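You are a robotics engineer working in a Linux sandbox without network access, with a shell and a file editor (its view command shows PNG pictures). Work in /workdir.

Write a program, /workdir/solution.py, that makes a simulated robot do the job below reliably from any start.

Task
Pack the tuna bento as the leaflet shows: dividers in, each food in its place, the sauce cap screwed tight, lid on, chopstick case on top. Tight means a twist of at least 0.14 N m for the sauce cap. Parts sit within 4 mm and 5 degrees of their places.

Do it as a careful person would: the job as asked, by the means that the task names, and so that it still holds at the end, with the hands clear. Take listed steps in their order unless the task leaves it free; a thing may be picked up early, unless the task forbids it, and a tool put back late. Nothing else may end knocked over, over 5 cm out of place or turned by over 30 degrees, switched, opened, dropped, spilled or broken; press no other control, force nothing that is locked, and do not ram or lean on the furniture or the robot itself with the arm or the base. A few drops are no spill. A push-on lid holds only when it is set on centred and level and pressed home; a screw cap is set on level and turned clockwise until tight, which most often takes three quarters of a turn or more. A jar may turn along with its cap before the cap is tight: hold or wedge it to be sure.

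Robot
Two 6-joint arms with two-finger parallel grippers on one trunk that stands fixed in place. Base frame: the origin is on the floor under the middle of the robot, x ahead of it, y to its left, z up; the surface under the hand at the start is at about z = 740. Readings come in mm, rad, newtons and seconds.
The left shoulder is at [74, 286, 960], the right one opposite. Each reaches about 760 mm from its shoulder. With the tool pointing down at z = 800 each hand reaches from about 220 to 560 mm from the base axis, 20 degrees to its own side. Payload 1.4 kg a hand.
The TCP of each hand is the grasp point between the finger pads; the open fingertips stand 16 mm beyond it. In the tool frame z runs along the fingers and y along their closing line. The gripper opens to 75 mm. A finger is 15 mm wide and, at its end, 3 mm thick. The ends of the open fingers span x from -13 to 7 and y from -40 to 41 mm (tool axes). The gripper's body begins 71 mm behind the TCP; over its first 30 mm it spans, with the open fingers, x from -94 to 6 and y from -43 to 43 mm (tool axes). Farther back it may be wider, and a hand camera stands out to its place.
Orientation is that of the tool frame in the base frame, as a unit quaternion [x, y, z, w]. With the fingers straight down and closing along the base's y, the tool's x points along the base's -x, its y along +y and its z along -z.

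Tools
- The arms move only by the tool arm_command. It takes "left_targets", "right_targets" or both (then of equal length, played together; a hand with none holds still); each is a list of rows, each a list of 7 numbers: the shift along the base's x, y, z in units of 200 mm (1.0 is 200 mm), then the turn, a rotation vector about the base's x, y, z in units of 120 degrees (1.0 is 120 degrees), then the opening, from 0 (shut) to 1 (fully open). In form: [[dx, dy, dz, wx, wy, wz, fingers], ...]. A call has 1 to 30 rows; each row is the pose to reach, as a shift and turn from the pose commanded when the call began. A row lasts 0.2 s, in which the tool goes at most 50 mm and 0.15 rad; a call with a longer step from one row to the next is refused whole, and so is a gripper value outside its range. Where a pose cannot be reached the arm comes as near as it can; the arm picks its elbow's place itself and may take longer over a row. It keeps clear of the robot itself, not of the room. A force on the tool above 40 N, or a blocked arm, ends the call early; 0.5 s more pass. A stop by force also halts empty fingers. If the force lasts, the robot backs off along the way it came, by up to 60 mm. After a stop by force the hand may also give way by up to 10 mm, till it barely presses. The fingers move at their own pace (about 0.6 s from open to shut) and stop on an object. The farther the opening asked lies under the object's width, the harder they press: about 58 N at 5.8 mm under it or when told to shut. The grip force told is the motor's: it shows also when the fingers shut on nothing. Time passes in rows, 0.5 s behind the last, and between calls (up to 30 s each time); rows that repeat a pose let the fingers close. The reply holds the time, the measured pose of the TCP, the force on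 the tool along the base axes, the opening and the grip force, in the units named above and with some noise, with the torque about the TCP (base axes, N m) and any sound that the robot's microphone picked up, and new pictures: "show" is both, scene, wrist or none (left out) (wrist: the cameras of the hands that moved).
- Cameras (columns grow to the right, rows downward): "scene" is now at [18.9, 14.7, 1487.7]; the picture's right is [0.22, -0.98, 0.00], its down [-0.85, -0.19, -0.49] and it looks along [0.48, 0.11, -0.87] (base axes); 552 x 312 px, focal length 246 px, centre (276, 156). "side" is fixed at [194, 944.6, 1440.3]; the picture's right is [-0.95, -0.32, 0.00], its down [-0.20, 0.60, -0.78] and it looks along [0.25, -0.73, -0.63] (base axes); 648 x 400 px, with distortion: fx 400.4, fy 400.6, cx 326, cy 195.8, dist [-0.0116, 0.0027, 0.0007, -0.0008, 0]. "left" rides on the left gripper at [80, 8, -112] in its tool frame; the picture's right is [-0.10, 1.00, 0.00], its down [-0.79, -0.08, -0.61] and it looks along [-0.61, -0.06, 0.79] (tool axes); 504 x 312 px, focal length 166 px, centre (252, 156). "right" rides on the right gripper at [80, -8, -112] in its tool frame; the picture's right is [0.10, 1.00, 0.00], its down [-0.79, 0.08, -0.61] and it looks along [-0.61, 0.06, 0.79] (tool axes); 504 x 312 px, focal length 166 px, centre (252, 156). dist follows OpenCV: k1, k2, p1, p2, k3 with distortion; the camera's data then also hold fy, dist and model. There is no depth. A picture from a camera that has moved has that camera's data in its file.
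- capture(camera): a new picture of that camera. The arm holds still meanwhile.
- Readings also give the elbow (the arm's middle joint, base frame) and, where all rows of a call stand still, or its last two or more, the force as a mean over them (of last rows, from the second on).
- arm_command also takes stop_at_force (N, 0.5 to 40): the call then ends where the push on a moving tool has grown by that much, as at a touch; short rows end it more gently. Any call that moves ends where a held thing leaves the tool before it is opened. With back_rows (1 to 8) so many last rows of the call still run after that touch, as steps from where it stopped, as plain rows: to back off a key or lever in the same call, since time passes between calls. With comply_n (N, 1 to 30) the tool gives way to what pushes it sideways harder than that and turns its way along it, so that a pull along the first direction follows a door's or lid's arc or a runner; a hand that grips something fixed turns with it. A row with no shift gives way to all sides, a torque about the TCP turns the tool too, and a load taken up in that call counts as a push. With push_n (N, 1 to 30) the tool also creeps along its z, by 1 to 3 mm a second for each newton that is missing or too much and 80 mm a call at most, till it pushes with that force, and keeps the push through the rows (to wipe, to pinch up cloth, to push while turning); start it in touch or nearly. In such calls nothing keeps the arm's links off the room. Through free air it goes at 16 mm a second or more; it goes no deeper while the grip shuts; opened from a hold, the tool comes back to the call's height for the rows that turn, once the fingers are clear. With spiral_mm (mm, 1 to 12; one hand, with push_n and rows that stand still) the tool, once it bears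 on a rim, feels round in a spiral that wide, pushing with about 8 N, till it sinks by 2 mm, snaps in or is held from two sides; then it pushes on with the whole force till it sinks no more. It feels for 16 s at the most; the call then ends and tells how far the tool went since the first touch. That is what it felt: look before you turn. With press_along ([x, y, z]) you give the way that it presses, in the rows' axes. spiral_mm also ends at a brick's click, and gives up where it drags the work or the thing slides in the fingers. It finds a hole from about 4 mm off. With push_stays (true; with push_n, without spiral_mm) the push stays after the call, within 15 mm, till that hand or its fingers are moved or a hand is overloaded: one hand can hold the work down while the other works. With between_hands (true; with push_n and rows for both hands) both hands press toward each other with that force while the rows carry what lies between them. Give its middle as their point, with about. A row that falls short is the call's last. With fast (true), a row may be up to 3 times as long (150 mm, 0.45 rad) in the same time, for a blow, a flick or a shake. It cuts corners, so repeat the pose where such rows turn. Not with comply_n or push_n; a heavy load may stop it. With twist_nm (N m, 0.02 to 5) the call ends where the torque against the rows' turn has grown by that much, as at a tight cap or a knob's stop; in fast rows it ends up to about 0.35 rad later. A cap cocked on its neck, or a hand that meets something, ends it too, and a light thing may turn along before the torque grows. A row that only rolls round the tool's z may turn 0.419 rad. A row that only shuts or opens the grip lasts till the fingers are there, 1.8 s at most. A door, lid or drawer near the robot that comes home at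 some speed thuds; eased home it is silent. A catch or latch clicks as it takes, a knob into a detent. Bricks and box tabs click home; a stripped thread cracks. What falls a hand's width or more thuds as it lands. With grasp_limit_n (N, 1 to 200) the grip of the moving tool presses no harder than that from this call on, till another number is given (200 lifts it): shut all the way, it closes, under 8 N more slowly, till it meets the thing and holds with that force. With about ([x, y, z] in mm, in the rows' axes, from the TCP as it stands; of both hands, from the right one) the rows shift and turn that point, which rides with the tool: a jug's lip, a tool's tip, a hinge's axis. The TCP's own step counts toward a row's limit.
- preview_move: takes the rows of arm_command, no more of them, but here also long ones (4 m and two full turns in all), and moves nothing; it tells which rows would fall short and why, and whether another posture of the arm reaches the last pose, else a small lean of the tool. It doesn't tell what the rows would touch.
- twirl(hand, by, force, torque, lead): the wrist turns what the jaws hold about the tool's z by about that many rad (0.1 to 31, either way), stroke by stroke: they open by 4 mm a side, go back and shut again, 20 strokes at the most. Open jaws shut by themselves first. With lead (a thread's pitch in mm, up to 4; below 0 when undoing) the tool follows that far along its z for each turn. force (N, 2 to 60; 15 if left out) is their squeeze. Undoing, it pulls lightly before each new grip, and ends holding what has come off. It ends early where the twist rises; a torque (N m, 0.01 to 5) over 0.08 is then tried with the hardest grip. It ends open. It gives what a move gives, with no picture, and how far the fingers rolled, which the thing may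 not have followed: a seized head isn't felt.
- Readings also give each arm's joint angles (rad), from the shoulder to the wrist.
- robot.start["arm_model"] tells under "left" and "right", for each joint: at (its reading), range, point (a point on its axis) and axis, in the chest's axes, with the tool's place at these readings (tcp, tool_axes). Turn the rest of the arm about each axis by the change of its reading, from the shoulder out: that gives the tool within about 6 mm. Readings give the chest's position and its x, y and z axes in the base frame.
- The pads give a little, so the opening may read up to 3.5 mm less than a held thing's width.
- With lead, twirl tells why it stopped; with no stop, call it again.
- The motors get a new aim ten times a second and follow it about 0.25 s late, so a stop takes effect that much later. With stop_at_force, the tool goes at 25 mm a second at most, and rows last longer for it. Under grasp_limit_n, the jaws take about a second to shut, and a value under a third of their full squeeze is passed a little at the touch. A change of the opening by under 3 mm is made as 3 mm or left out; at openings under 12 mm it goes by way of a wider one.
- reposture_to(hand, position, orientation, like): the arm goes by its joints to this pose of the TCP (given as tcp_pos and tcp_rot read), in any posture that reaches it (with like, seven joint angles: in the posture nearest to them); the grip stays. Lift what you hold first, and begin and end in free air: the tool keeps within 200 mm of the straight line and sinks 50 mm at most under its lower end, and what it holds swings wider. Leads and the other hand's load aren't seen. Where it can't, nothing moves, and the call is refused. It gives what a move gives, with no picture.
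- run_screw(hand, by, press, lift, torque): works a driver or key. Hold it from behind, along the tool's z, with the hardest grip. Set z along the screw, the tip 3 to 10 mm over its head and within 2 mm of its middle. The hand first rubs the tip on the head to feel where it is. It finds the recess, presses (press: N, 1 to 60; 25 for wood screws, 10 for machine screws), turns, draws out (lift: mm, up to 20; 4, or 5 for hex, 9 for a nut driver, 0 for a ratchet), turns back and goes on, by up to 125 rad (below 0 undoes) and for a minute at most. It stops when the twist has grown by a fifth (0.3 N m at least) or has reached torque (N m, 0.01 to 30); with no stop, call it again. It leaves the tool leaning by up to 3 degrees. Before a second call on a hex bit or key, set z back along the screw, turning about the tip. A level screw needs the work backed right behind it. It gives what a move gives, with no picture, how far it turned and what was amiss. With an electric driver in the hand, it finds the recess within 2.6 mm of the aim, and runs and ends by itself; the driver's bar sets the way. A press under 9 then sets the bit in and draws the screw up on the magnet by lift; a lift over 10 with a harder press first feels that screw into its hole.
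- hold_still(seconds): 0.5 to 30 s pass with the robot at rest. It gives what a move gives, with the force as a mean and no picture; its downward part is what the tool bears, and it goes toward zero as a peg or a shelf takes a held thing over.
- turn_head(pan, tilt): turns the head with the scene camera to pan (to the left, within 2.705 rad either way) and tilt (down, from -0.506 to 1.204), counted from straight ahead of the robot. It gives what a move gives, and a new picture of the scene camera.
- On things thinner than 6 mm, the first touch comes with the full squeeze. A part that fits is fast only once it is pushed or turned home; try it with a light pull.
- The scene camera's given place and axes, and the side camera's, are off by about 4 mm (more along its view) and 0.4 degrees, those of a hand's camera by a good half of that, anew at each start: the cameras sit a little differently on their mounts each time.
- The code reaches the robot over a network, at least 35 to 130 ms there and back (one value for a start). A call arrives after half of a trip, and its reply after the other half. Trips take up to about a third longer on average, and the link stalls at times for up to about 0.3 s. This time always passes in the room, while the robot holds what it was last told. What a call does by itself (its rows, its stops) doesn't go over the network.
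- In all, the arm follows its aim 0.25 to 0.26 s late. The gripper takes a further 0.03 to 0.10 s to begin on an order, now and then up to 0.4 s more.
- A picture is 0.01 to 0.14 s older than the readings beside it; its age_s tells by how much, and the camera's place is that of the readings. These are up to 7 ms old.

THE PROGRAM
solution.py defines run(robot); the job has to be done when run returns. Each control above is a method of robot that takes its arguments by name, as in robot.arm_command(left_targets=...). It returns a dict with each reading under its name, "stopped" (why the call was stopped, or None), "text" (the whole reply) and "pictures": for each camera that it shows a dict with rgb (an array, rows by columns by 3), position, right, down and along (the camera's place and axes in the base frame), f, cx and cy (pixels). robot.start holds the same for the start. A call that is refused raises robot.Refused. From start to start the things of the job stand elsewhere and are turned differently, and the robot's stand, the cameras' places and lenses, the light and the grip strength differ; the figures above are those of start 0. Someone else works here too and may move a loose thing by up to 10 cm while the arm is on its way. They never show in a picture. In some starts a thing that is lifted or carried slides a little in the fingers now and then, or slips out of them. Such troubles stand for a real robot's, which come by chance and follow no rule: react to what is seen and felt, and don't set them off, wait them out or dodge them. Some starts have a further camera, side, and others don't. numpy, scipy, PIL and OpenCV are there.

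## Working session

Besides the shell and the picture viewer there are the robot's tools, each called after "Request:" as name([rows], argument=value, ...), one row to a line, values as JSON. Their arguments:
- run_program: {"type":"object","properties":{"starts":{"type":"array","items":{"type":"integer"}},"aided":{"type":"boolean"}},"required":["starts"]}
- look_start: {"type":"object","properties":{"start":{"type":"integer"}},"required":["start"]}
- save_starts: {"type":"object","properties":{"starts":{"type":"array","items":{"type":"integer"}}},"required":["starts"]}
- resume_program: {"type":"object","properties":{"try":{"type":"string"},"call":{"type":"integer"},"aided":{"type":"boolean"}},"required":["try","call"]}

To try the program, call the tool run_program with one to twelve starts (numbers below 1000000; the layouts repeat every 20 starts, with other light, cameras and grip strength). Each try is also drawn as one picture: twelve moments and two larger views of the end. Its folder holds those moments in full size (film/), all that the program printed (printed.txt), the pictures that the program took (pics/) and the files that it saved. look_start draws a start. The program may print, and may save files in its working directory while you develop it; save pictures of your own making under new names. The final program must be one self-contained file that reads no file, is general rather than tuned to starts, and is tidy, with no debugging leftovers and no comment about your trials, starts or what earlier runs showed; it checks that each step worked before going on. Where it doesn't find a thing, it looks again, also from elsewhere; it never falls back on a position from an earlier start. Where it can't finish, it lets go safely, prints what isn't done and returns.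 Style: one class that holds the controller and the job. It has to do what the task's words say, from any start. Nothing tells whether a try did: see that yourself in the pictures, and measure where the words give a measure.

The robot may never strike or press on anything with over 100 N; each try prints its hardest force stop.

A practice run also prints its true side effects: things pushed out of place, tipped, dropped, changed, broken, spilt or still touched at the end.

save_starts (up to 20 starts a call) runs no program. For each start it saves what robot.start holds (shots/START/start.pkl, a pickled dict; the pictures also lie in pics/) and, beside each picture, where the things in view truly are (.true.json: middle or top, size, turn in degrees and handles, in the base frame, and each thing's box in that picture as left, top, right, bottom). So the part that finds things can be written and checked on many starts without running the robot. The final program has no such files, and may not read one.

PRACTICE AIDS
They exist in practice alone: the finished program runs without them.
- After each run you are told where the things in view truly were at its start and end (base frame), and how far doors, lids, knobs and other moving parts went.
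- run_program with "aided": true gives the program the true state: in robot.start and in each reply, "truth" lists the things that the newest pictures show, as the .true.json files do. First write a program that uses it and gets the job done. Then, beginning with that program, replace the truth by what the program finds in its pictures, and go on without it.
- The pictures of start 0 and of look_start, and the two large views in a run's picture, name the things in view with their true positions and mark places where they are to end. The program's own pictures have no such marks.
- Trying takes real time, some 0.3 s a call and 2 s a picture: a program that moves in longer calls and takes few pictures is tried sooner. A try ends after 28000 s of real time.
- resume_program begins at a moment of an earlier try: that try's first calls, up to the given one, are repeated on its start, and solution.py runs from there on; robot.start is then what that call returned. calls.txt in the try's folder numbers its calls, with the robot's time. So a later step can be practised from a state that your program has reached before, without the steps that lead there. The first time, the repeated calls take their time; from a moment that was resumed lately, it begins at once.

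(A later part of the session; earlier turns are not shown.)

```bash
cd /workdir && cat src/15_vision.py src/16_room.py src/17_match.py
```

```text
# ---------------------------------------------------------------- pictures

LEVELS = 44
OPPONENT = np.array([[0.7, -0.7, 0], [0.4, 0.4, -0.8], [0.23, 0.23, 0.23]], np.float32)


def colour_features(rgb):
    total = rgb.sum(-1) + 30
    return 100 * np.stack([np.log(total / 480), (rgb[..., 0] - rgb[..., 1]) / total,
                           (rgb[..., 1] - rgb[..., 2]) / total], -1)


def colour_table():
    """For each material and colour bin: from 1 (looks like it) to -1 (looks like something else)."""
    level = (np.arange(LEVELS) + 0.5)**2 * 400 / LEVELS**2
    features = colour_features(np.c_[tuple(grid(level, level, level))])
    fits = []
    for values in COLOURS.values():
        mean, spread, (ya, yb, ab) = np.reshape(values, (3, 3))
        cov = np.outer(spread, spread) * [[1, ya, yb], [ya, 1, ab], [yb, ab, 1]] + np.diag([0, 0.4, 0.4])
        away = features - mean
        fits.append(-4 * np.log1p((away @ inv(cov) * away).sum(1) / 5) - np.log(np.linalg.det(cov)) / 2)
    fits = np.array(fits)
    rivals = [np.delete(fits, k, 0).max(0).clip(-13) for k in range(len(fits))]
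    table = np.clip((fits - rivals + 1.2) / 2.5, -1, 1).astype(np.float32)
    glossy = [table[[MATERIALS.index(name) for name in names]].max(0) for names in GLOSSY.values()]
    dark, glare = glossy[-2:]
    return np.r_[table, glossy, [np.maximum(dark, np.minimum(glare, 0.1)), 0.3 * dark.clip(0)]]


LIKENESS = colour_table()


def board_balance(pixels):
    """Gains that give the board its usual hue, from pixels most of which show it; None if they are too few."""
    pixels = pixels[(pixels[:, 1] > 50) & (pixels[:, 0] < 252)] + 1.0
    hue = pixels / pixels[:, 1:2] / [1.105, 1, 0.765]
    hue = hue[(abs(hue[:, 0] - 1) < 0.2) & (abs(hue[:, 2] - 1) < 0.25)]
    if len(hue) < 150:
        return None
    return 1 / np.median(hue[hue[:, 0] < np.quantile(hue[:, 0], 0.25) + 0.04], 0)


def make_view(picture):
    pose = shift(*picture['position'])
    pose[:3, :3] = Rotation.from_matrix(np.c_[picture['right'], picture['down'], picture['along']]).as_matrix()
    return SimpleNamespace(pose=pose, hand=None, f=picture['f'], centre=np.array([picture['cx'], picture['cy']]) - 0.5,
                           bins=picture['rgb'].reshape(-1, 3), free=np.ones(picture['rgb'].shape[:2], np.uint8))


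def develop(view, rgb, gains):
    """Evens out light and colour cast, and sorts the pixels into colour bins."""
    rgb = rgb.astype(np.float32) * (gains * 105 / rgb.mean()).astype(np.float32)
    level = np.minimum(np.sqrt(cv2.GaussianBlur(rgb, (0, 0), 0.5) / 400) * LEVELS, LEVELS - 1).astype(np.int32)
    view.bins = level.reshape(-1, 3) @ np.array([LEVELS**2, LEVELS, 1], np.int32)
    view.colour = cv2.GaussianBlur(rgb @ OPPONENT.T, (0, 0), 0.6)


def project(view, points):
    """Pixels of points given in the camera's frame."""
    return points[..., :2] / np.maximum(points[..., 2:], 1) * view.f + view.centre


def look_up(view, pixels):
    """Colour bins at these pixels, and whether the pixels show the room rather than the hand."""
    rows, columns = view.free.shape
    u, v = np.moveaxis((pixels + 0.5).astype(np.int32), -1, 0)
    inside = (u > 0) & (u < columns - 1) & (v > 0) & (v < rows - 1)
    index = np.where(inside, v * columns + u, 0)
    return view.bins[index], inside & (view.free.ravel()[index] > 0)


def mask_hand(view, opening):
    """Marks the pixels that the view's own fingers and gripper cover."""
    to_camera = inv(CAMERA_MOUNT[view.hand])
    parts = [finger[(finger[:, 2] <= top) & (finger[:, 2] >= top - 30)]
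             for finger in finger_points(opening, 6) for top in (16, -2, -26, -44)]
    for part in parts + [np.c_[tuple(grid([-94, 8], [-48, 48], [-69, -101]))]]:
        hull = cv2.convexHull(project(view, carry(to_camera, part)).round().astype(np.int32))
        cv2.fillConvexPoly(view.free, hull, 0)
        cv2.polylines(view.free, [hull], True, 0, 7)


def hidden(eye, points, blocks):
    """Which points lie behind one of the blocks, which are (inverse poses, half sizes)."""
    into, half = blocks
    if not len(half):
        return np.zeros(len(points), bool)
    start = carry(into, eye[None])
    ray = carry(into, points) - start + 1e-9
    enter, leave = (-np.sign(ray) * half[:, None] - start) / ray, (np.sign(ray) * half[:, None] - start) / ray
    enter, leave = enter.max(-1), leave.min(-1)
    return ((enter < leave) & (enter > 0) & (enter < 1 - 2.5 / norm(ray, axis=-1))).any(0)


def agreement(view, shape, poses, blocks):
    """How many pixels speak for each pose less those against it, and how many pixels the shape covers in view.

    poses and blocks are in the camera's frame; what is hidden is judged at the first pose.
    """
    points = carry(poses[0], shape.points)
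    keep = (shape.normal[shape.face] @ poses[0, :3, :3].T * unit(points)).sum(1) < 0.45
    keep[keep] = ~hidden(np.zeros(3), points[keep], blocks)
    if shape.lined:
        keep &= ~hidden(inv(poses[0])[:3, 3], shape.points, (shift(*-shape.boxes[:, 0].T), shape.boxes[:, 1] - 1))
    poses, face = poses.astype(np.float32), shape.face[keep]
    points = carry(poses, shape.points[keep].astype(np.float32))
    normals = shape.normal[face].astype(np.float32) @ np.swapaxes(poses[:, :3, :3], 1, 2)
    bins, seen = look_up(view, project(view, points))
    cover = np.maximum(-np.einsum('pnk,pnk->pn', normals, points), 0) / np.maximum(points[..., 2], 30)**3
    cover = cover * (seen & (points[..., 2] > 30)) * shape.patch * view.f**2
    return (cover * LIKENESS[shape.material[face], bins]).sum(1), cover.sum(1)


def search(sights, shape, pose, cov, rng, rounds=5, count=160):
    """The pose near this one (cov: in the shape's own frame) that the colours speak for most.

    sights are (view, pose from the frame of `pose` to the camera's, blocks).  Returns the pose, the agreeing
    area in square mm, averaged over the views, and the share of the visible area that agrees.
    """
    def rate(steps):
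        poses = pose @ twist(steps)
        rated = np.array([agreement(view, shape, to_camera @ poses, blocks) for view, to_camera, blocks in sights])
        return np.tensordot(pixel_area, rated, 1) / max(1, (rated[:, 1, 0] > 0).sum())

    pixel_area = np.array([(max((to_camera @ pose)[2, 3], 30) / view.f)**2 for view, to_camera, _ in sights])
    size = 4 * np.prod(np.sort(shape.half)[1:])
    root = np.linalg.cholesky(cov + 1e-10 * np.eye(6))
    mean, spread = np.zeros(6), 1.3 * np.eye(6)
    for _ in range(rounds):
        draws = np.vstack([mean, mean + rng.standard_normal((count, 6)) @ spread.T])
        merit = 40 * rate(draws @ root.T)[0] / size - (draws**2).sum(1) / 2
        best = draws[np.argsort(-merit)[:count // 10]]
        mean = np.average(best, 0, np.linspace(1, 0.1, len(best)))
        spread = np.linalg.cholesky(np.cov(best.T) + 0.1 * spread @ spread.T)
    area, cover = rate((root @ mean)[None])[:, 0]
    return pose @ twist(root @ mean), area, area / max(cover, 0.15 * size)


def edge_points(view, shape, pose, blocks):
    """Points along the edges that show at this pose, their normals in the picture, and the faces on either side."""
    facing = ((inv(pose)[:3, 3] - shape.middle) * shape.normal).sum(1) > 0
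    sides = np.where(facing[shape.sides[:, :1]], shape.sides, shape.sides[:, ::-1])
    crease = facing[sides[:, 1]] | shape.lined
    shows = facing[sides[:, 0]] & (~crease | (np.diff(shape.material[sides])[:, 0] != 0))
    length = np.cumsum(norm(shape.ends[:, 1] - shape.ends[:, 0], axis=1) * shows)
    count = int(np.clip(length[-1] / 2, 2, 240))
    along = (np.arange(count) + 0.5) / count * length[-1]
    edge = np.searchsorted(length, along)
    tangent = unit(shape.ends[edge, 1] - shape.ends[edge, 0])
    points = shape.ends[edge, 1] - tangent * (length[edge] - along)[:, None]
    seen = carry(pose, points)
    pixels = project(view, seen)
    normal = unit(project(view, carry(pose, points + tangent)) - pixels)[:, ::-1] * [1, -1]
    inward = project(view, carry(pose, points + unit(shape.middle[sides[edge, 0]] - points))) - pixels
    normal *= -np.sign((inward * normal).sum(1, keepdims=True))
    keep = look_up(view, pixels)[1] & (seen[:, 2] > 30) & ~hidden(np.zeros(3), seen, blocks)
    return points[keep], pixels[keep], normal[keep], shape.material[sides[edge[keep]]], crease[edge[keep]]


def find_edges(view, shape, pixels, normal, materials, crease, reach):
    """Offset of the picture's edge along each normal, and its weight.

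    The materials' likeness tells roughly where the edge is; the steepest change of colour tells exactly.
    """
    steps = np.arange(-reach - 3, reach + 3.01, 0.5)
    line = (pixels[:, None] + normal[:, None] * steps[:, None]).astype(np.float32)
    bins, seen = look_up(view, line)
    belongs = np.where(crease[:, None], (LIKENESS[materials[:, :1], bins] - LIKENESS[materials[:, 1:], bins]) / 2,
                       LIKENESS[np.unique(shape.material)[:, None, None], bins].max(0))
    drop = sum(belongs[:, 6 - k:len(steps) - 6 - k] - belongs[:, 6 + k:len(steps) - 6 + k] for k in (1, 2, 3, 4)) / 8
    rows = np.arange(len(pixels))[:, None]
    rough = (drop * (1 - 0.3 * (steps[6:-6] / reach)**2)).argmax(1)[:, None] + 6
    colour = cv2.remap(view.colour, line[..., 0], line[..., 1], cv2.INTER_CUBIC, borderMode=cv2.BORDER_REPLICATE)
    near = colour[rows, rough + np.arange(-6, 7)]
    profile = (near * unit(near[:, 2:5].sum(1) - near[:, 8:11].sum(1))[:, None]).sum(-1)
    slope = profile[:, :-4] - profile[:, 4:]
    peak = slope[:, 1:-1].argmax(1)[:, None] + 1
    before, top, after = slope[rows, peak + [-1, 0, 1]].T
    offset = steps[rough + peak - 4][:, 0] + (before - after) / 4 / np.minimum(before - 2 * top + after, -1e-3)
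    good = (top > 4) & (top >= np.maximum(before, after)) & seen[rows, rough + [-3, 3]].all(1)
    good &= drop[rows, rough - 6][:, 0] > 0.25
    return np.where(good, offset, 0), good / (0.3 + 5 / np.maximum(top, 1))**2


def fit_edges(view, shape, pose, cov, blocks, reaches=(4, 3, 2, 2)):
    """Fits the shape's edges, starting from a pose (camera frame) that is known within cov.

    Returns the pose that the edges alone ask for, its information matrix and the share of edge points found.
    A seventh unknown takes up how much blur widens the outline.
    """
    prior = np.zeros((7, 7))
    prior[:6, :6], prior[6, 6] = inv(cov + 1e-8 * np.eye(6)), 1 / 0.45**2
    state = np.zeros(7)
    for reach in reaches:
        now = pose @ twist(state[:6])
        points, pixels, normal, materials, crease = edge_points(view, shape, now, blocks)
        if len(points) < 12:
            return pose, np.zeros((6, 6)), 0.0
        offset, weight = find_edges(view, shape, pixels, normal, materials, crease, reach)
        seen = carry(now, points)
        pull = np.c_[normal, -(normal * seen[:, :2]).sum(1) / seen[:, 2]] * view.f / seen[:, 2:] @ now[:3, :3]
        slopes = np.c_[pull, np.cross(points, pull), ~crease | shape.lined]
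        wanted = offset + slopes[:, :6] @ state[:6]
        for _ in range(4):
            miss = wanted - slopes @ state
            weighted = slopes.T * weight * min(1, 60 / len(points)) / (1 + (miss / (0.25 * reach))**2)
            info, force = weighted @ slopes, weighted @ wanted
            state = np.linalg.solve(info + prior, force)
    share = np.mean((weight > 0) & (abs(wanted - slopes @ state) < 0.9))
    blur = info[:6, 6] / (info[6, 6] + prior[6, 6])
    info, force = info[:6, :6] - np.outer(blur, info[6, :6]), force[:6] - blur * force[6]
    return pose @ twist(np.linalg.solve(info + 1e-3 * prior[:6, :6], force + 1e-3 * prior[:6, :6] @ state[:6])), \
        info, share


# ---------------------------------------------------------------- distances

def distances(points, solids):
    """Distance of each point from the nearest solid (pose, half sizes, corner radius), up to 60 mm."""
    flat = points.reshape(-1, 3).astype(np.float32)
    least, low, high = np.full(len(flat), 60.0), flat.min(0, initial=1e4), flat.max(0, initial=-1e4)
    for pose, half, corner in solids:
        middle, extent = pose[:3, 3], abs(pose[:3, :3]) @ half + 60
        if (middle - extent < high).all() and (middle + extent > low).all():
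            near = np.flatnonzero(abs(flat[:, 2] - middle[2]) < extent[2])
            near = near[(abs(flat[near, :2] - middle[:2]) < extent[:2]).all(1)]
            x, y, z = (abs((flat[near] - middle) @ pose[:3, :3]) - half + [corner, corner, 0]).T
            side = np.hypot(x.clip(0), y.clip(0)) + np.minimum(np.maximum(x, y), 0) - corner
            gap = np.hypot(side.clip(0), z.clip(0)) + np.minimum(np.maximum(side, z), 0)
            least[near] = np.minimum(least[near], gap)
    return least.reshape(points.shape[:-1])


def hand_points(opening, step=5):
    """Balls (x, y, z, radius) that stand for the hand, in the tool's frame."""
    fingers = finger_points(opening, step).reshape(-1, 3)
    return np.r_[np.c_[fingers, np.zeros(len(fingers))], np.c_[BODY_POINTS, np.full(len(BODY_POINTS), 8)]]


def corner_points(shape, step=12):
    """Points along the edges of the shape's bulk."""
    x, y, z = shape.half
    if not shape.period:
        angle, height = grid(np.arange(16) * np.pi / 8, [-z, z])
        return np.c_[x * np.cos(angle), x * np.sin(angle), height]
    points = np.c_[tuple(grid(*(np.linspace(-1, 1, int(2 * half / step) + 2) for half in shape.half)))]
    return points[(abs(points) == 1).sum(1) >= 2] * shape.half


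def straight(start, goal, step, slow=True):
    """Poses along a straight way, at most step mm apart, closer together towards the end."""
    way = untwist(inv(start) @ goal)
    count = max(norm(way[:3]) / step, norm(way[3:]) * 250 / step, 1)
    share = np.linspace(0, 1, int(count) + 2)[1:]
    return start @ twist((share * (1.6 - 0.6 * share) if slow else share)[:, None] * way)


def covered(view, blocks):
    """A copy of the view in which these blocks (camera frame) count as not seen."""
    free = view.free.copy()
    for into, half in zip(*blocks):
        corners = carry(inv(into), np.c_[tuple(grid([-1, 1], [-1, 1], [-1, 1]))] * half)
        if corners[:, 2].min() > 10:
            cv2.fillConvexPoly(free, cv2.convexHull(project(view, corners).round().astype(np.int32)), 0)
    return SimpleNamespace(**{**vars(view), 'free': free})


def resting_turns(shape):
    """The ways in which a thing may lie, upright first, each with the height of its middle."""
    x, y, z = shape.half
    ways = [(np.eye(4), z)]
    if y < 50 > x:
        ways += [(turn(1, np.pi / 2), x), (turn(1, np.pi), z)] + [(turn(0, np.pi / 2), y)] * bool(shape.period)
    return ways


def outline_share(view, shape, pose, blocks):
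    """The share of the shape's edges that the picture shows at this pose (camera frame)."""
    _, pixels, normal, materials, crease = edge_points(view, shape, pose, blocks)
    if len(pixels) < 8:
        return 0.0
    return np.mean(find_edges(view, shape, pixels, normal, materials, crease, 2)[1] > 0)


def matches(sights, shape, rest, region, count, cell=3.0):
    """Places and yaws at which the shape's top, turned by `rest`, matches the pictures best.

    region is (least x, least y, greatest x, greatest y, height of the top).
    """
    xs, ys = np.arange(region[0], region[2], cell), np.arange(region[1], region[3], cell)
    ground = np.c_[tuple(grid(xs, ys, region[4:]))].astype(np.float32)
    upward = (shape.normal[shape.face] @ rest[2, :3]).clip(0)
    materials = np.unique(shape.material[shape.face[upward > 0.3]])
    maps, weights = np.zeros((len(materials), len(ground)), np.float32), 1e-4
    for view, to_camera, _ in sights:
        points = carry(to_camera.astype(np.float32), ground)
        bins, seen = look_up(view, project(view, points))
        weight = seen * (points[:, 2] > 30) * (view.f / norm(points, axis=1))**2
        maps, weights = maps + LIKENESS[materials[:, None], bins] * weight, weights + weight
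    maps = (maps / weights).astype(np.float32).reshape(-1, len(xs), len(ys))
    maps -= np.array([cv2.GaussianBlur(each, (0, 0), 30 / cell) for each in maps])
    reach = int(norm(shape.half) / cell) + 1
    span = shape.period if rest[2, 2]**2 > 0.5 else 2 * np.pi
    yaws = np.arange(0, span + 1e-3, min(0.5, 6 / shape.half.max()))
    best, best_yaw = np.full(maps.shape[1:], -np.inf), np.zeros(maps.shape[1:])
    for yaw in yaws:
        cells = (carry(turn(2, yaw) @ rest, shape.points)[:, :2] / cell).round().astype(int) + reach
        score = 0
        for material, likeness in zip(materials, maps):
            kernel = np.zeros((2 * reach + 1,) * 2, np.float32)
            np.add.at(kernel, tuple(cells.T), upward * (shape.material[shape.face] == material) * shape.patch)
            score = score + cv2.filter2D(likeness, -1, kernel, borderType=cv2.BORDER_CONSTANT)
        best_yaw[score > best], best = yaw, np.maximum(best, score)
    found = []
    while len(found) < count and best.max() > 0:
        i, j = np.unravel_index(best.argmax(), best.shape)
        found.append(shift(xs[i], ys[j]) @ turn(2, best_yaw[i, j]) @ rest)
        best[np.hypot(*np.meshgrid(xs - xs[i], ys - ys[j], indexing='ij')) < 24] = 0
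    return found
```

```bash
cd /workdir && cat src/20_class.py src/25_track.py src/27_find.py src/30_plan.py src/35_hands.py
```

```text
# ---------------------------------------------------------------- the controller and the job

KINDS = (['box', 'lid', 'case', 'long divider'] + ['short divider'] * 2 + ['tuna'] * 3 + ['omelette'] * 2
         + ['rice ball'] * 2 + ['ginger cup', 'bean cup'] + ['roll'] * 2 + ['pot', 'cap'])
PARKED = {'left': np.array([1.25, -0.15, 1.5, 1.4, 0, 0]), 'right': np.array([-0.15, -0.4, 1.3, 1.4, 0, 0])}
JOINT_LEVER = np.array([400, 450, 450, 250, 180, 120])
JOINT_JOLT = np.array([2, 5, 5, 4, 2.5, 2.5]) / 1e3
JOINT_CHOICES = np.c_[tuple(grid(*[[0, 1]] * 6))][1:]


class BentoPacker:
    def __init__(self, robot):
        self.robot = robot
        self.rng = np.random.default_rng(0)
        self.arms = {hand: SimpleNamespace(q=None, goal=None, command=None, slack=np.zeros(6), width=75.0,
                                           opening=75.0, margin=45, errors=ERROR_MEAN.copy(),
                                           rows=np.arange(36) + 36 * k)
                     for k, hand in enumerate(SIDE)}
        self.things = [SimpleNamespace(kind=kind, shape=SHAPES[kind], pose=None, hand=None,
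                                       rows=np.arange(6) + 72 + 6 * k) for k, kind in enumerate(KINDS)]
        self.box, self.lid, self.case = self.things[:3]
        self.pot, self.cap = self.things[-2:]
        self.cov = np.diag(np.r_[ERROR_SPREAD, ERROR_SPREAD, np.zeros(6 * len(KINDS))]**2)
        self.gains, self.fixtures, self.floors, self.board = {}, [], [], None
        self.take_readings(robot.start)

    # ------------------------------------------------------------ moving the arms

    def take_readings(self, reply):
        for hand, arm in self.arms.items():
            angles, side = reply[hand + '_joint angles'], SIDE[hand]
            tool = forward(hand, [-side * angles[0], angles[1], angles[3], angles[4],
                                  side * (angles[5] - np.pi / 2), side * angles[6]])
            tool[:3, 3] = reply[hand + '_tcp_pos']
            self.joints_moved(arm, inverse(hand, tool))
            arm.width = reply[hand + '_width']
        return reply

    def joints_moved(self, arm, q):
        """Follows the joints' play; the wandering part of the errors is forgotten with the way covered."""
        if arm.q is not None:
            moved = np.sign(q - arm.q) * np.maximum(abs(q - arm.q) - 0.0015, 0)
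            arm.slack = np.clip(arm.slack + moved / 0.003, -1, 1)
            kept, rows = np.exp(-norm(moved) / 0.6 - 0.2 * np.minimum(abs(moved) / 0.01, 1)), arm.rows[WANDER]
            arm.errors[WANDER] *= kept
            self.cov[rows] *= kept[:, None]
            self.cov[:, rows] *= kept
            self.cov[rows, rows] += (1 - kept**2) * ERROR_SPREAD[WANDER]**2
        arm.q = q
        if arm.command is None:
            arm.goal = q

    def tool(self, hand):
        arm = self.arms[hand]
        return true_tool(hand, arm.q, arm.slack, arm.errors)

    def joints_for(self, hand, tools):
        """The readings at which the tool truly has these poses, coming from where the arm is."""
        arm, q = self.arms[hand], inverse(hand, tools)
        for _ in range(3):
            slack = np.clip(arm.slack + (q - arm.q) / 0.006, -1, 1)
            q = inverse(hand, forward(hand, q) @ inv(true_tool(hand, q, slack, arm.errors)) @ tools)
        return q

    def regain_command(self, hand):
        """Rows count from the commanded pose, which is unknown at the start and after a stop: set it anew."""
        arm = self.arms[hand]
        q = np.clip(arm.q, JOINT_LOW, JOINT_HIGH)
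        tool = forward(hand, q)
        arm.command, arm.goal = q, q
        try:
            self.take_readings(self.robot.reposture_to(hand=hand, position=tool[:3, 3].tolist(),
                                                       orientation=Rotation.from_matrix(tool[:3, :3]).as_quat().tolist()))
        except self.robot.Refused:
            arm.command = arm.q

    def play(self, hand, commands, opening=None, **options):
        """Runs the arm through these joint commands; returns the last reply, or None if it was stopped."""
        arm = self.arms[hand]
        if arm.command is None:
            self.regain_command(hand)
        arm.opening = arm.opening if opening is None else float(np.clip(opening, 0, 75))
        dense = [arm.command]
        for q in commands:
            step = untwist(inv(forward(hand, dense[-1])) @ forward(hand, q))
            count = int(max(norm(step[:3]) / 44, norm(step[3:]) / 0.135, abs(q - dense[-1]).max() / 0.15)) + 1
            dense += list(np.linspace(dense[-1], q, count + 1)[1:])
        for first in range(1, len(dense), 30):
            start, tools = forward(hand, arm.command), forward(hand, dense[first:first + 30])
            rows = np.c_[(tools - start)[:, :3, 3] / 200, untwist(tools @ inv(start))[:, 3:] / (120 * DEG),
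                         np.full(len(tools), arm.opening / 75)]
            reply = self.take_readings(self.robot.arm_command(**{hand + '_targets': rows.tolist()}, **options))
            arm.command = dense[first + len(tools) - 1]
            if reply['stopped'] or any('out of reach' in key for key in reply):
                for each in self.arms.values():
                    each.command, each.goal = None, each.q
                return None
        return reply

    def follow(self, hand, path, opening=None, rest=2, **options):
        """Follows a path of readings, each joint led by as much as friction holds it back."""
        arm = self.arms[hand]
        if arm.command is None:
            self.regain_command(hand)
        path = np.vstack([arm.goal, path])
        lag = friction_lag(hand, path)
        lead, commands = np.clip((arm.command - arm.goal) / lag[0], -1, 1), []
        for k in range(1, len(path)):
            lead = np.clip(lead + (path[k] - path[k - 1]) / 0.004, -1, 1)
            commands.append(path[k] + lead * lag[k])
        arm.goal = path[-1]
        return self.play(hand, commands + commands[-1:] * rest, opening, **options)

    def sweep(self, hand, way, pace):
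        """A path by the joints through these angles, which slows down towards each of them."""
        path = [self.arms[hand].goal]
        for goal in way:
            start = path[-1]
            step = untwist(inv(forward(hand, start)) @ forward(hand, goal))
            count = max(norm(step[:3]) / 34, norm(step[3:]) / 0.11, abs(goal - start).max() / 0.11) / pace
            if count > 0.05:
                share = np.r_[np.linspace(0, 1 - 0.4 / max(count, 1), int(count) + 2)[1:], 1]
                path += list(start + share[:, None] * (goal - start))
        return path[1:] + path[-1:]

    def miss(self, hand, target):
        return untwist(inv(self.tool(hand)) @ target)

    def settle(self, hand, target, tolerance, tries=6):
        """Works the tool up to this pose against the joints' friction, moving as few joints as will do."""
        arm, tolerance = self.arms[hand], np.array(tolerance)
        for _ in range(tries):
            miss = self.miss(hand, target) / tolerance
            if arm.command is None or abs(miss).max() < 1:
                break
            slopes = (untwist(inv(forward(hand, arm.q)) @ forward(hand, arm.q + 1e-5 * np.eye(6))) / tolerance).T * 1e5
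            some = slopes * JOINT_CHOICES[:, None]
            ways = np.linalg.solve(np.swapaxes(some, 1, 2) @ some + 400 * np.eye(6), (miss @ some)[..., None])[..., 0]
            jolt = JOINT_CHOICES @ (norm(slopes, axis=0) * JOINT_JOLT)**2
            way = ways[np.argmin(((ways @ slopes.T - miss)**2).sum(1) + 0.4 * jolt)]
            sign = np.sign(way)
            lead = np.maximum(friction_lag(hand, arm.q) + arm.errors[12:18] * (1 - sign * arm.slack) + abs(way),
                              sign * (arm.command - arm.q) + np.maximum(0.002, 0.6 * abs(way)))
            self.play(hand, [np.where(sign, arm.q + sign * lead, arm.command)] * 3)
        arm.goal = arm.q

    # ------------------------------------------------------------ seeing

    def view_of(self, camera, picture):
        view = make_view(picture)
        if camera in self.arms:
            arm = self.arms[camera]
            self.joints_moved(arm, inverse(camera, view.pose @ inv(CAMERA_MOUNT[camera])))
            view.hand, view.q, view.slack = camera, arm.q, arm.slack
            mask_hand(view, arm.width)
        spots = np.c_[tuple(grid(np.linspace(-0.9, 0.9, 30), np.linspace(-0.95, 0.95, 70), [1]))] * BOARD_HALF
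        board = shift(470, 80, BOARD_Z - 5) if self.board is None else self.board
        pixels, seen = look_up(view, project(view, carry(inv(self.camera(view)) @ board, spots)))
        balance = board_balance(pixels[seen])
        if balance is not None:
            self.gains.setdefault(camera, []).append(balance)
        develop(view, picture['rgb'], np.median(self.gains.get(camera, [np.ones(3)])[-9:], 0))
        return view

    def picture(self, camera):
        return self.view_of(camera, self.robot.capture(camera=camera)['pictures'][camera])

    def camera(self, view):
        if view.hand is None:
            return view.pose
        errors = self.arms[view.hand].errors
        return true_tool(view.hand, view.q, view.slack, errors) @ true_mount(view.hand, errors)

    def where(self, thing):
        """A held thing's pose is kept in the tool's frame."""
        return thing.pose if thing.hand is None else self.tool(thing.hand) @ thing.pose

    def blocks(self, frame=np.eye(4), without=()):
        """The boxes that stand for all known things but these, in this frame."""
        known = [thing for thing in self.things if thing.pose is not None and all(thing is not x for x in without)]
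        into = [shift(*-thing.shape.boxes[:, 0].T) @ inv(self.where(thing)) @ frame for thing in known]
        return (np.concatenate(into + [np.zeros((0, 4, 4))]),
                np.concatenate([thing.shape.boxes[:, 1] for thing in known] + [np.zeros((0, 3))]))

    def sights(self, views, thing):
        return [(view, inv(self.camera(view)), self.blocks(self.camera(view), [thing])) for view in views]

    def spread(self, thing, pose, sideways, up, tilt, yaw):
        """Covariance in a thing's own frame, from spreads along and about the room's axes."""
        yaw = yaw if thing.shape.period or tilt_of(pose) > 1 else 0
        axes = np.kron(np.eye(2), pose[:3, :3])
        return axes.T @ np.diag(np.square([sideways, sideways, up, tilt, tilt, yaw])) @ axes

    def assume(self, thing, pose, cov, hand=None):
        """Starts a thing's estimate afresh."""
        thing.pose, thing.hand = pose, hand
        self.cov[thing.rows], self.cov[:, thing.rows] = 0, 0
        self.cov[np.ix_(thing.rows, thing.rows)] = cov

    def loosen(self, thing, sideways, up=0.0, tilt=0.0, yaw=0.0):
        self.cov[np.ix_(thing.rows, thing.rows)] += self.spread(thing, self.where(thing), sideways, up, tilt, yaw)

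    def expect(self, view, thing, change=np.zeros(42)):
        """The thing's pose in the camera's frame, and its slopes by the arm's errors and the thing's pose."""
        changes = change + np.vstack([np.zeros(42), 1e-5 * np.eye(42)])
        errors = self.arms[view.hand].errors + changes[:, :36]
        camera = true_mount(view.hand, errors)
        if thing.hand is None:
            camera = true_tool(view.hand, view.q, view.slack, errors) @ camera
        poses = inv(camera) @ thing.pose @ twist(changes[:, 36:])
        return poses[0], untwist(inv(poses[0]) @ poses[1:]).T / 1e-5

    def fuse(self, view, thing, seen, info, limit):
        """Kalman update with a pose seen by a hand's camera; refused if it surprises by more than limit."""
        rows = np.r_[self.arms[view.hand].rows, thing.rows]
        noise = np.diag(np.square([0.15] * 3 + [0.2 / thing.shape.half.max()] * 3))
        change = np.zeros(len(self.cov))
        for _ in range(3):
            expected, slopes = self.expect(view, thing, change[rows])
            news = untwist(inv(expected) @ seen) + slopes @ change[rows]
            shared = self.cov[:, rows] @ slopes.T
            trust = np.linalg.solve(np.eye(6) + info @ (1.01 * slopes @ shared[rows] + noise), info)
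            change = shared @ trust @ news
        if news @ trust @ news > limit:
            return False
        self.cov -= shared @ trust @ shared.T
        self.cov = (self.cov + self.cov.T) / 2
        for arm in self.arms.values():
            arm.errors = arm.errors + change[arm.rows]
        for other in self.things:
            if other.pose is not None:
                other.pose = other.pose @ twist(change[other.rows])
        return True

    def observe(self, view, thing, limit=35):
        """Looks for the thing where it is expected and takes in what the view shows; False if it isn't there."""
        rows = np.r_[self.arms[view.hand].rows, thing.rows]
        pose, slopes = self.expect(view, thing)
        cov = slopes @ self.cov[np.ix_(rows, rows)] @ slopes.T
        blocks = self.blocks(self.camera(view), [thing])
        if thing.hand and self.arms[view.hand].width > 18:
            view = SimpleNamespace(**{**vars(view), 'free': np.ones_like(view.free)})
        blur = np.sqrt(np.trace(cov[:3, :3]) + np.trace(cov[3:, 3:]) * thing.shape.half.max()**2)
        start, _, share = search([(view, np.eye(4), blocks)], thing.shape, pose, cov, self.rng,
                                 int(np.clip(2 * np.log(blur), 0, 7)))
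        if blur > 8:
            cov = cov * (8 / blur)**2 + np.diag(np.square([1.5] * 3 + [0.015] * 3))
        seen, info, found = fit_edges(view, thing.shape, start, 4 * cov, blocks,
                                      (8, 5, 3, 2, 2) if thing.shape.half.max() > 50 and blur > 4 else (3, 2, 2))
        self.stats = share, found, start, seen
        return share > 0.2 and found > 0.3 and self.fuse(view, thing, seen, info, limit)

    # ------------------------------------------------------------ finding

    def support(self, place):
        """Height of what lies under this place, and whether a step or a wall is near enough to lean on."""
        if self.board is None:
            return BOARD_Z, False
        if self.box.pose is not None and self.box.hand is None:
            inside = carry(inv(self.box.pose), np.array([[place[0], place[1], self.box.pose[2, 3]]]))[0]
            if (abs(inside) < self.box.shape.half).all():
                return carry(self.box.pose, inside[None] * [1, 1, 0] + [0, 0, FLOOR_Z])[0, 2], True
        beyond = (abs(carry(inv(self.board), np.array([[place[0], place[1], 0]]))[0, :2]) - BOARD_HALF[:2]).max()
        return (BOARD_Z if beyond < 0 else TABLE_Z), -8 < beyond < 26

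    def resting(self, thing, pose, height, sideways, yaw):
        """The pose at which the thing would rest at this place, and how sure that is."""
        level, leans = self.support(pose[:2, 3])
        pose = shift(z=level + height - pose[2, 3]) @ pose
        if thing.shape.half.max() > 50:
            return pose, self.spread(thing, pose, sideways, 3, 0.025, yaw)
        if leans:
            return shift(z=3 * (level != BOARD_Z)) @ pose, self.spread(thing, pose, sideways, 4, 0.22, yaw)
        return pose, self.spread(thing, pose, sideways, 1, 0.01, yaw)

    def candidates(self, views, thing, region, count):
        """Where a thing of this kind may be: area and share that agree, pose and its covariance."""
        sights, shape, found = self.sights(views, thing), thing.shape, []
        walls = lambda blocks: [part[blocks[1][:, :2].min(1) < (50 if shape.half.max() < 50 else 500)] for part in blocks]
        masked = [(covered(view, walls(blocks)), to_camera, blocks) for view, to_camera, blocks in sights]
        for way, (rest, height) in enumerate(resting_turns(shape)):
            top = BOARD_Z + (height if shape.half.max() > 50 else 2 * height - 2)
            for match in matches(masked, shape, rest, [*region, top], count):
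                pose, cov = self.resting(thing, match, height, 4 + shape.half.max() / 30, min(0.2, 5 / shape.half.max()))
                near = [sight for sight in masked if look_up(sight[0], project(sight[0], carry(sight[1], pose[None, :3, 3])))[1]
                        or shape.half.max() > 50]
                near = sorted(near, key=lambda sight: norm((sight[1] @ pose)[:3, 3]) / sight[0].f)[:3]
                if near:
                    pose, area, share = search(near, shape, pose, cov, self.rng)
                    outline = np.mean([outline_share(view, shape, to_camera @ pose, blocks) for view, to_camera, blocks in near])
                    found.append(SimpleNamespace(merit=area * share * outline * (0.8 if way else 1), share=share, pose=pose, cov=cov,
                                                 kind=thing.kind, outline=outline))
        return [each for each in found if each.share > 0.15 and each.outline > 0.25]

    def identify(self, views, things, region):
        """Gives these things the places that suit them best in the views; returns those that got none."""
        missing, found = list(things), []
        for thing in missing:
            thing.pose, thing.hand = None, None
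        for kind in sorted({thing.kind for thing in missing}):
            alike = [thing for thing in missing if thing.kind == kind]
            found += self.candidates(views, alike[0], region, len(alike) + 3)
        self.found = found
        for each in sorted(found, key=lambda each: -each.merit):
            thing = next((thing for thing in missing if thing.kind == each.kind), None)
            if thing is not None:
                core = carry(each.pose, corner_points(thing.shape) * 0.5)
                if distances(core, self.solids(room=False)).min() > 0:
                    self.assume(thing, each.pose, each.cov)
                    missing = [other for other in missing if other is not thing]
        return missing

    # ------------------------------------------------------------ keeping clear

    def solids(self, without=(), floor=True, room=True):
        solids = self.fixtures + self.floors * floor if room else []
        for thing in self.things:
            if thing.pose is not None and thing.hand is None and all(thing is not x for x in without):
                corner = 0 if thing.shape.period else thing.shape.half[0]
                solids += [(thing.pose @ shift(*middle), half, corner) for middle, half in thing.shape.boxes]
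        return solids

    def clearance(self, tools, balls, without=(), floor=True):
        return (distances(carry(tools, balls[:, :3]), self.solids(without, floor)) - balls[:, 3]).min(-1)

    def held(self, hand):
        return next((thing for thing in self.things if thing.hand == hand), None)

    def bulk(self, hand, opening):
        """Balls for the hand with what it holds."""
        thing, balls = self.held(hand), hand_points(opening, 8)
        if thing is not None:
            load = carry(thing.pose, corner_points(thing.shape))
            balls = np.r_[balls, np.c_[load, np.zeros(len(load))]]
        return balls

    def awkwardness(self, hand, tools):
        """How near these poses are to the ends of the arm's reach; infinite beyond them."""
        errors = self.arms[hand].errors
        q = inverse(hand, tools)
        q = q - errors[:6] - errors[6:12] * [0, 10, 5, 1, 0, 0]
        margin = joint_margin(q)
        return np.where(margin > 0.07, (0.3 - margin).clip(0) * 4 + (0.85 - q[..., 2]).clip(0) * 2, np.inf)

    def route(self, hand, goal, balls, margin):
        """Joint angles to pass on the way to these, so that the hand keeps clear; None if there are none."""
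        arm = self.arms[hand]
        ends = np.array([arm.goal, goal])
        tools = true_tool(hand, ends, 0, arm.errors)
        room = np.minimum(self.clearance(tools, balls), margin)
        inward = unit([60, 300 * SIDE[hand]] - tools[:, :2, 3])
        ways = [ends]
        for rise, pull in sorted(zip(*grid([0, 20, 45, 75, 110, 160, 220], [0, 40, 100, 170])), key=sum):
            raised = shift(*(pull * inward).T, tools[:, 2, 3].max() + rise - tools[:, 2, 3]) @ tools
            above = np.clip(self.joints_for(hand, raised), JOINT_LOW + 0.05, JOINT_HIGH - 0.05)
            ways.append(np.r_[ends[:1], above, ends[1:]])
        for way in ways:
            path = np.vstack([np.linspace(a, b, int((abs(b - a) * JOINT_LEVER).sum() / 15) + 2)
                              for a, b in zip(way, way[1:])])
            gone = np.r_[0, np.cumsum(norm(np.diff(path, axis=0) * JOINT_LEVER, axis=1))]
            needed = np.minimum(np.minimum(room[0] + 0.15 * gone, room[1] + 0.15 * (gone[-1] - gone)), margin) - 2
            if (self.clearance(true_tool(hand, path, 0, arm.errors), balls) > needed).all():
                return way[1:]
        return None

    def travel(self, hand, goal, opening=None):
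        """Takes the arm to these joint angles through free air."""
        arm = self.arms[hand]
        for _ in range(3):
            if arm.command is None:
                self.regain_command(hand)
            width = arm.width if self.held(hand) else max(arm.width, opening or 0)
            way = self.route(hand, goal, self.bulk(hand, width), arm.margin)
            if way is None:
                return False
            pace = 0.6 if self.held(hand) else 1.0
            if self.follow(hand, self.sweep(hand, way, pace), opening):
                return True
        return False

    def slide(self, hand, tool, speed=60, rest=2, **options):
        """Moves the tool straight to this pose, at about so many mm a second."""
        arm = self.arms[hand]
        if arm.command is None:
            self.regain_command(hand)
        path = self.joints_for(hand, straight(true_tool(hand, arm.goal, arm.slack, arm.errors), tool, speed / 5))
        if joint_margin(path[-1]) < -0.01:
            return None
        return self.follow(hand, np.clip(path, JOINT_LOW, JOINT_HIGH), rest=rest, **options)

    def park(self, hand):
        if abs(self.arms[hand].q - PARKED[hand]).max() > 0.1:
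            self.travel(hand, PARKED[hand], 75)

    # ------------------------------------------------------------ choosing views

    def outlooks(self, hand, points, heights, count=4000):
        """Random clear postures, and the share of the points that each one's camera sees beside the fingers."""
        arm, draw = self.arms[hand], lambda low, high: self.rng.uniform(low, high, count)
        x, y = points[:, :2].mean(0)
        reach = heights[1] - BOARD_Z
        tools = (shift(x + draw(-reach - 60, reach / 2), y + draw(-reach - 60, reach + 60), draw(*heights))
                 @ turn(2, draw(-np.pi, np.pi)) @ turn(0, draw(-0.4, 0.4)) @ turn(1, draw(-0.4, 0.4)) @ FLIP)
        tools = tools[np.isfinite(self.awkwardness(hand, tools))]
        seen = carry(inv(tools @ CAMERA_MOUNT[hand]), points)
        u, v = np.moveaxis(seen[..., :2] / seen[..., 2:].clip(1), -1, 0)
        share = ((abs(u) < 1.35) & (abs(v) < 0.8) & ((v < -0.22) | (abs(u) > 0.75 + v))).mean(1)
        best = np.argsort(-share, kind='stable')[:150]
        best = best[self.clearance(tools[best], self.bulk(hand, 75)) > arm.margin]
        return tools[best], share[best]

    def calibrate(self, hand, count=7):
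        """Learns the arm's errors from views of the box's rim in postures that differ much."""
        arm, visited = self.arms[hand], [self.arms[hand].q]
        for _ in range(2 * count):
            rim = carry(self.box.pose, corner_points(self.box.shape, 60))
            tools, share = self.outlooks(hand, rim[rim[:, 2] > self.box.pose[2, 3]], (850, 1000), 12000)
            q = self.joints_for(hand, tools[share >= min(0.75, share.max(initial=0))])
            novelty = norm((q[:, None] - np.array(visited)) * [2, 1.5, 1.5, 2, 2, 0.6], axis=2).min(1)
            goal = q[np.argmax(novelty - 0.2 * abs(q - arm.q).max(1))]
            if self.travel(hand, goal, 75) and self.observe(self.picture(hand), self.box):
                visited.append(goal)
                arm.margin = max(15, 45 - 8 * (len(visited) - 1))
            if len(visited) > count:
                return True
        return False

    # ------------------------------------------------------------ taking and setting down

    def set_room(self, rack):
        """The board, the table, the leaflet and the wall, by the pose of the long divider's place in the rack."""
        self.board = rack @ shift(57, 4.5, -22)
        self.floors = [(self.board, BOARD_HALF, 0), (shift(0, 0, TABLE_Z - 50), np.array([2e3, 2e3, 50]), 0)]
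        self.fixtures = [(rack @ shift(x, y, -12), np.array([8.0, 7, 5]), 0)
                         for x, span in ((0, 70), (-38, 49), (-76, 49)) for y in (-span, span)]
        self.fixtures += [(rack @ shift(270, 0, -27) @ turn(1, 28 * DEG) @ shift(15, 0, 150), np.array([15.0, 260, 155]), 0),
                          (rack @ shift(0, -800, 0), np.array([900.0, 100, 900]), 0),
                          (shift(0, 0, 700), np.array([165.0, 480, 195]), 0)]
        self.fixtures += [(shift(x, y, 900), np.array([radius, radius, height]), radius)
                          for x, y, radius, height in ((60, 300, 75.0, 140), (60, -300, 75.0, 140), (0, 0, 60.0, 700))]

    def aim(self, hand, target, watch, tolerance, looks=3):
        """Brings the tool to target(), looking anew at the watched things after each move."""
        for _ in range(looks):
            self.settle(hand, target(), tolerance)
            view = self.picture(hand)
            if not all([self.observe(view, thing) for thing in watch]):
                return False
            if abs(self.miss(hand, target()) / tolerance).max() < 1.3:
                break
        return True

    def fingers(self, hand, opening, force=200):
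        arm = self.arms[hand]
        if arm.command is None:
            self.regain_command(hand)
        self.play(hand, [arm.command] * 3, opening, grasp_limit_n=force)
        return arm.width

    def grasp(self, hand, thing, grip):
        """Closes on the thing; its pose is from now on kept in the tool's frame."""
        width = self.fingers(hand, 0, grip.force)
        if not grip.width - 4.5 < width < grip.width + 3:
            return False
        slip = untwist(inv(self.tool(hand)) @ thing.pose @ grip.pose) * [1, 0, 1, 0, 1, 0]
        pose = twist(slip) @ inv(grip.pose)
        turned = np.kron(np.eye(2), pose[:3, :3])
        lever = np.eye(6)
        lever[:3, 3:] = np.cross(pose[:3, 3], np.eye(3))
        cov = lever @ np.diag(np.square([1.2, 0.5, 1.2] + list(grip.wobble))) @ lever.T
        self.assume(thing, pose, turned.T @ cov @ turned, hand)
        return True

    def release(self, hand, opening):
        thing = self.held(hand)
        pose = self.where(thing)
        self.assume(thing, pose, self.spread(thing, pose, 2, 2, 0.03, 0.04))
        self.fingers(hand, opening)
```

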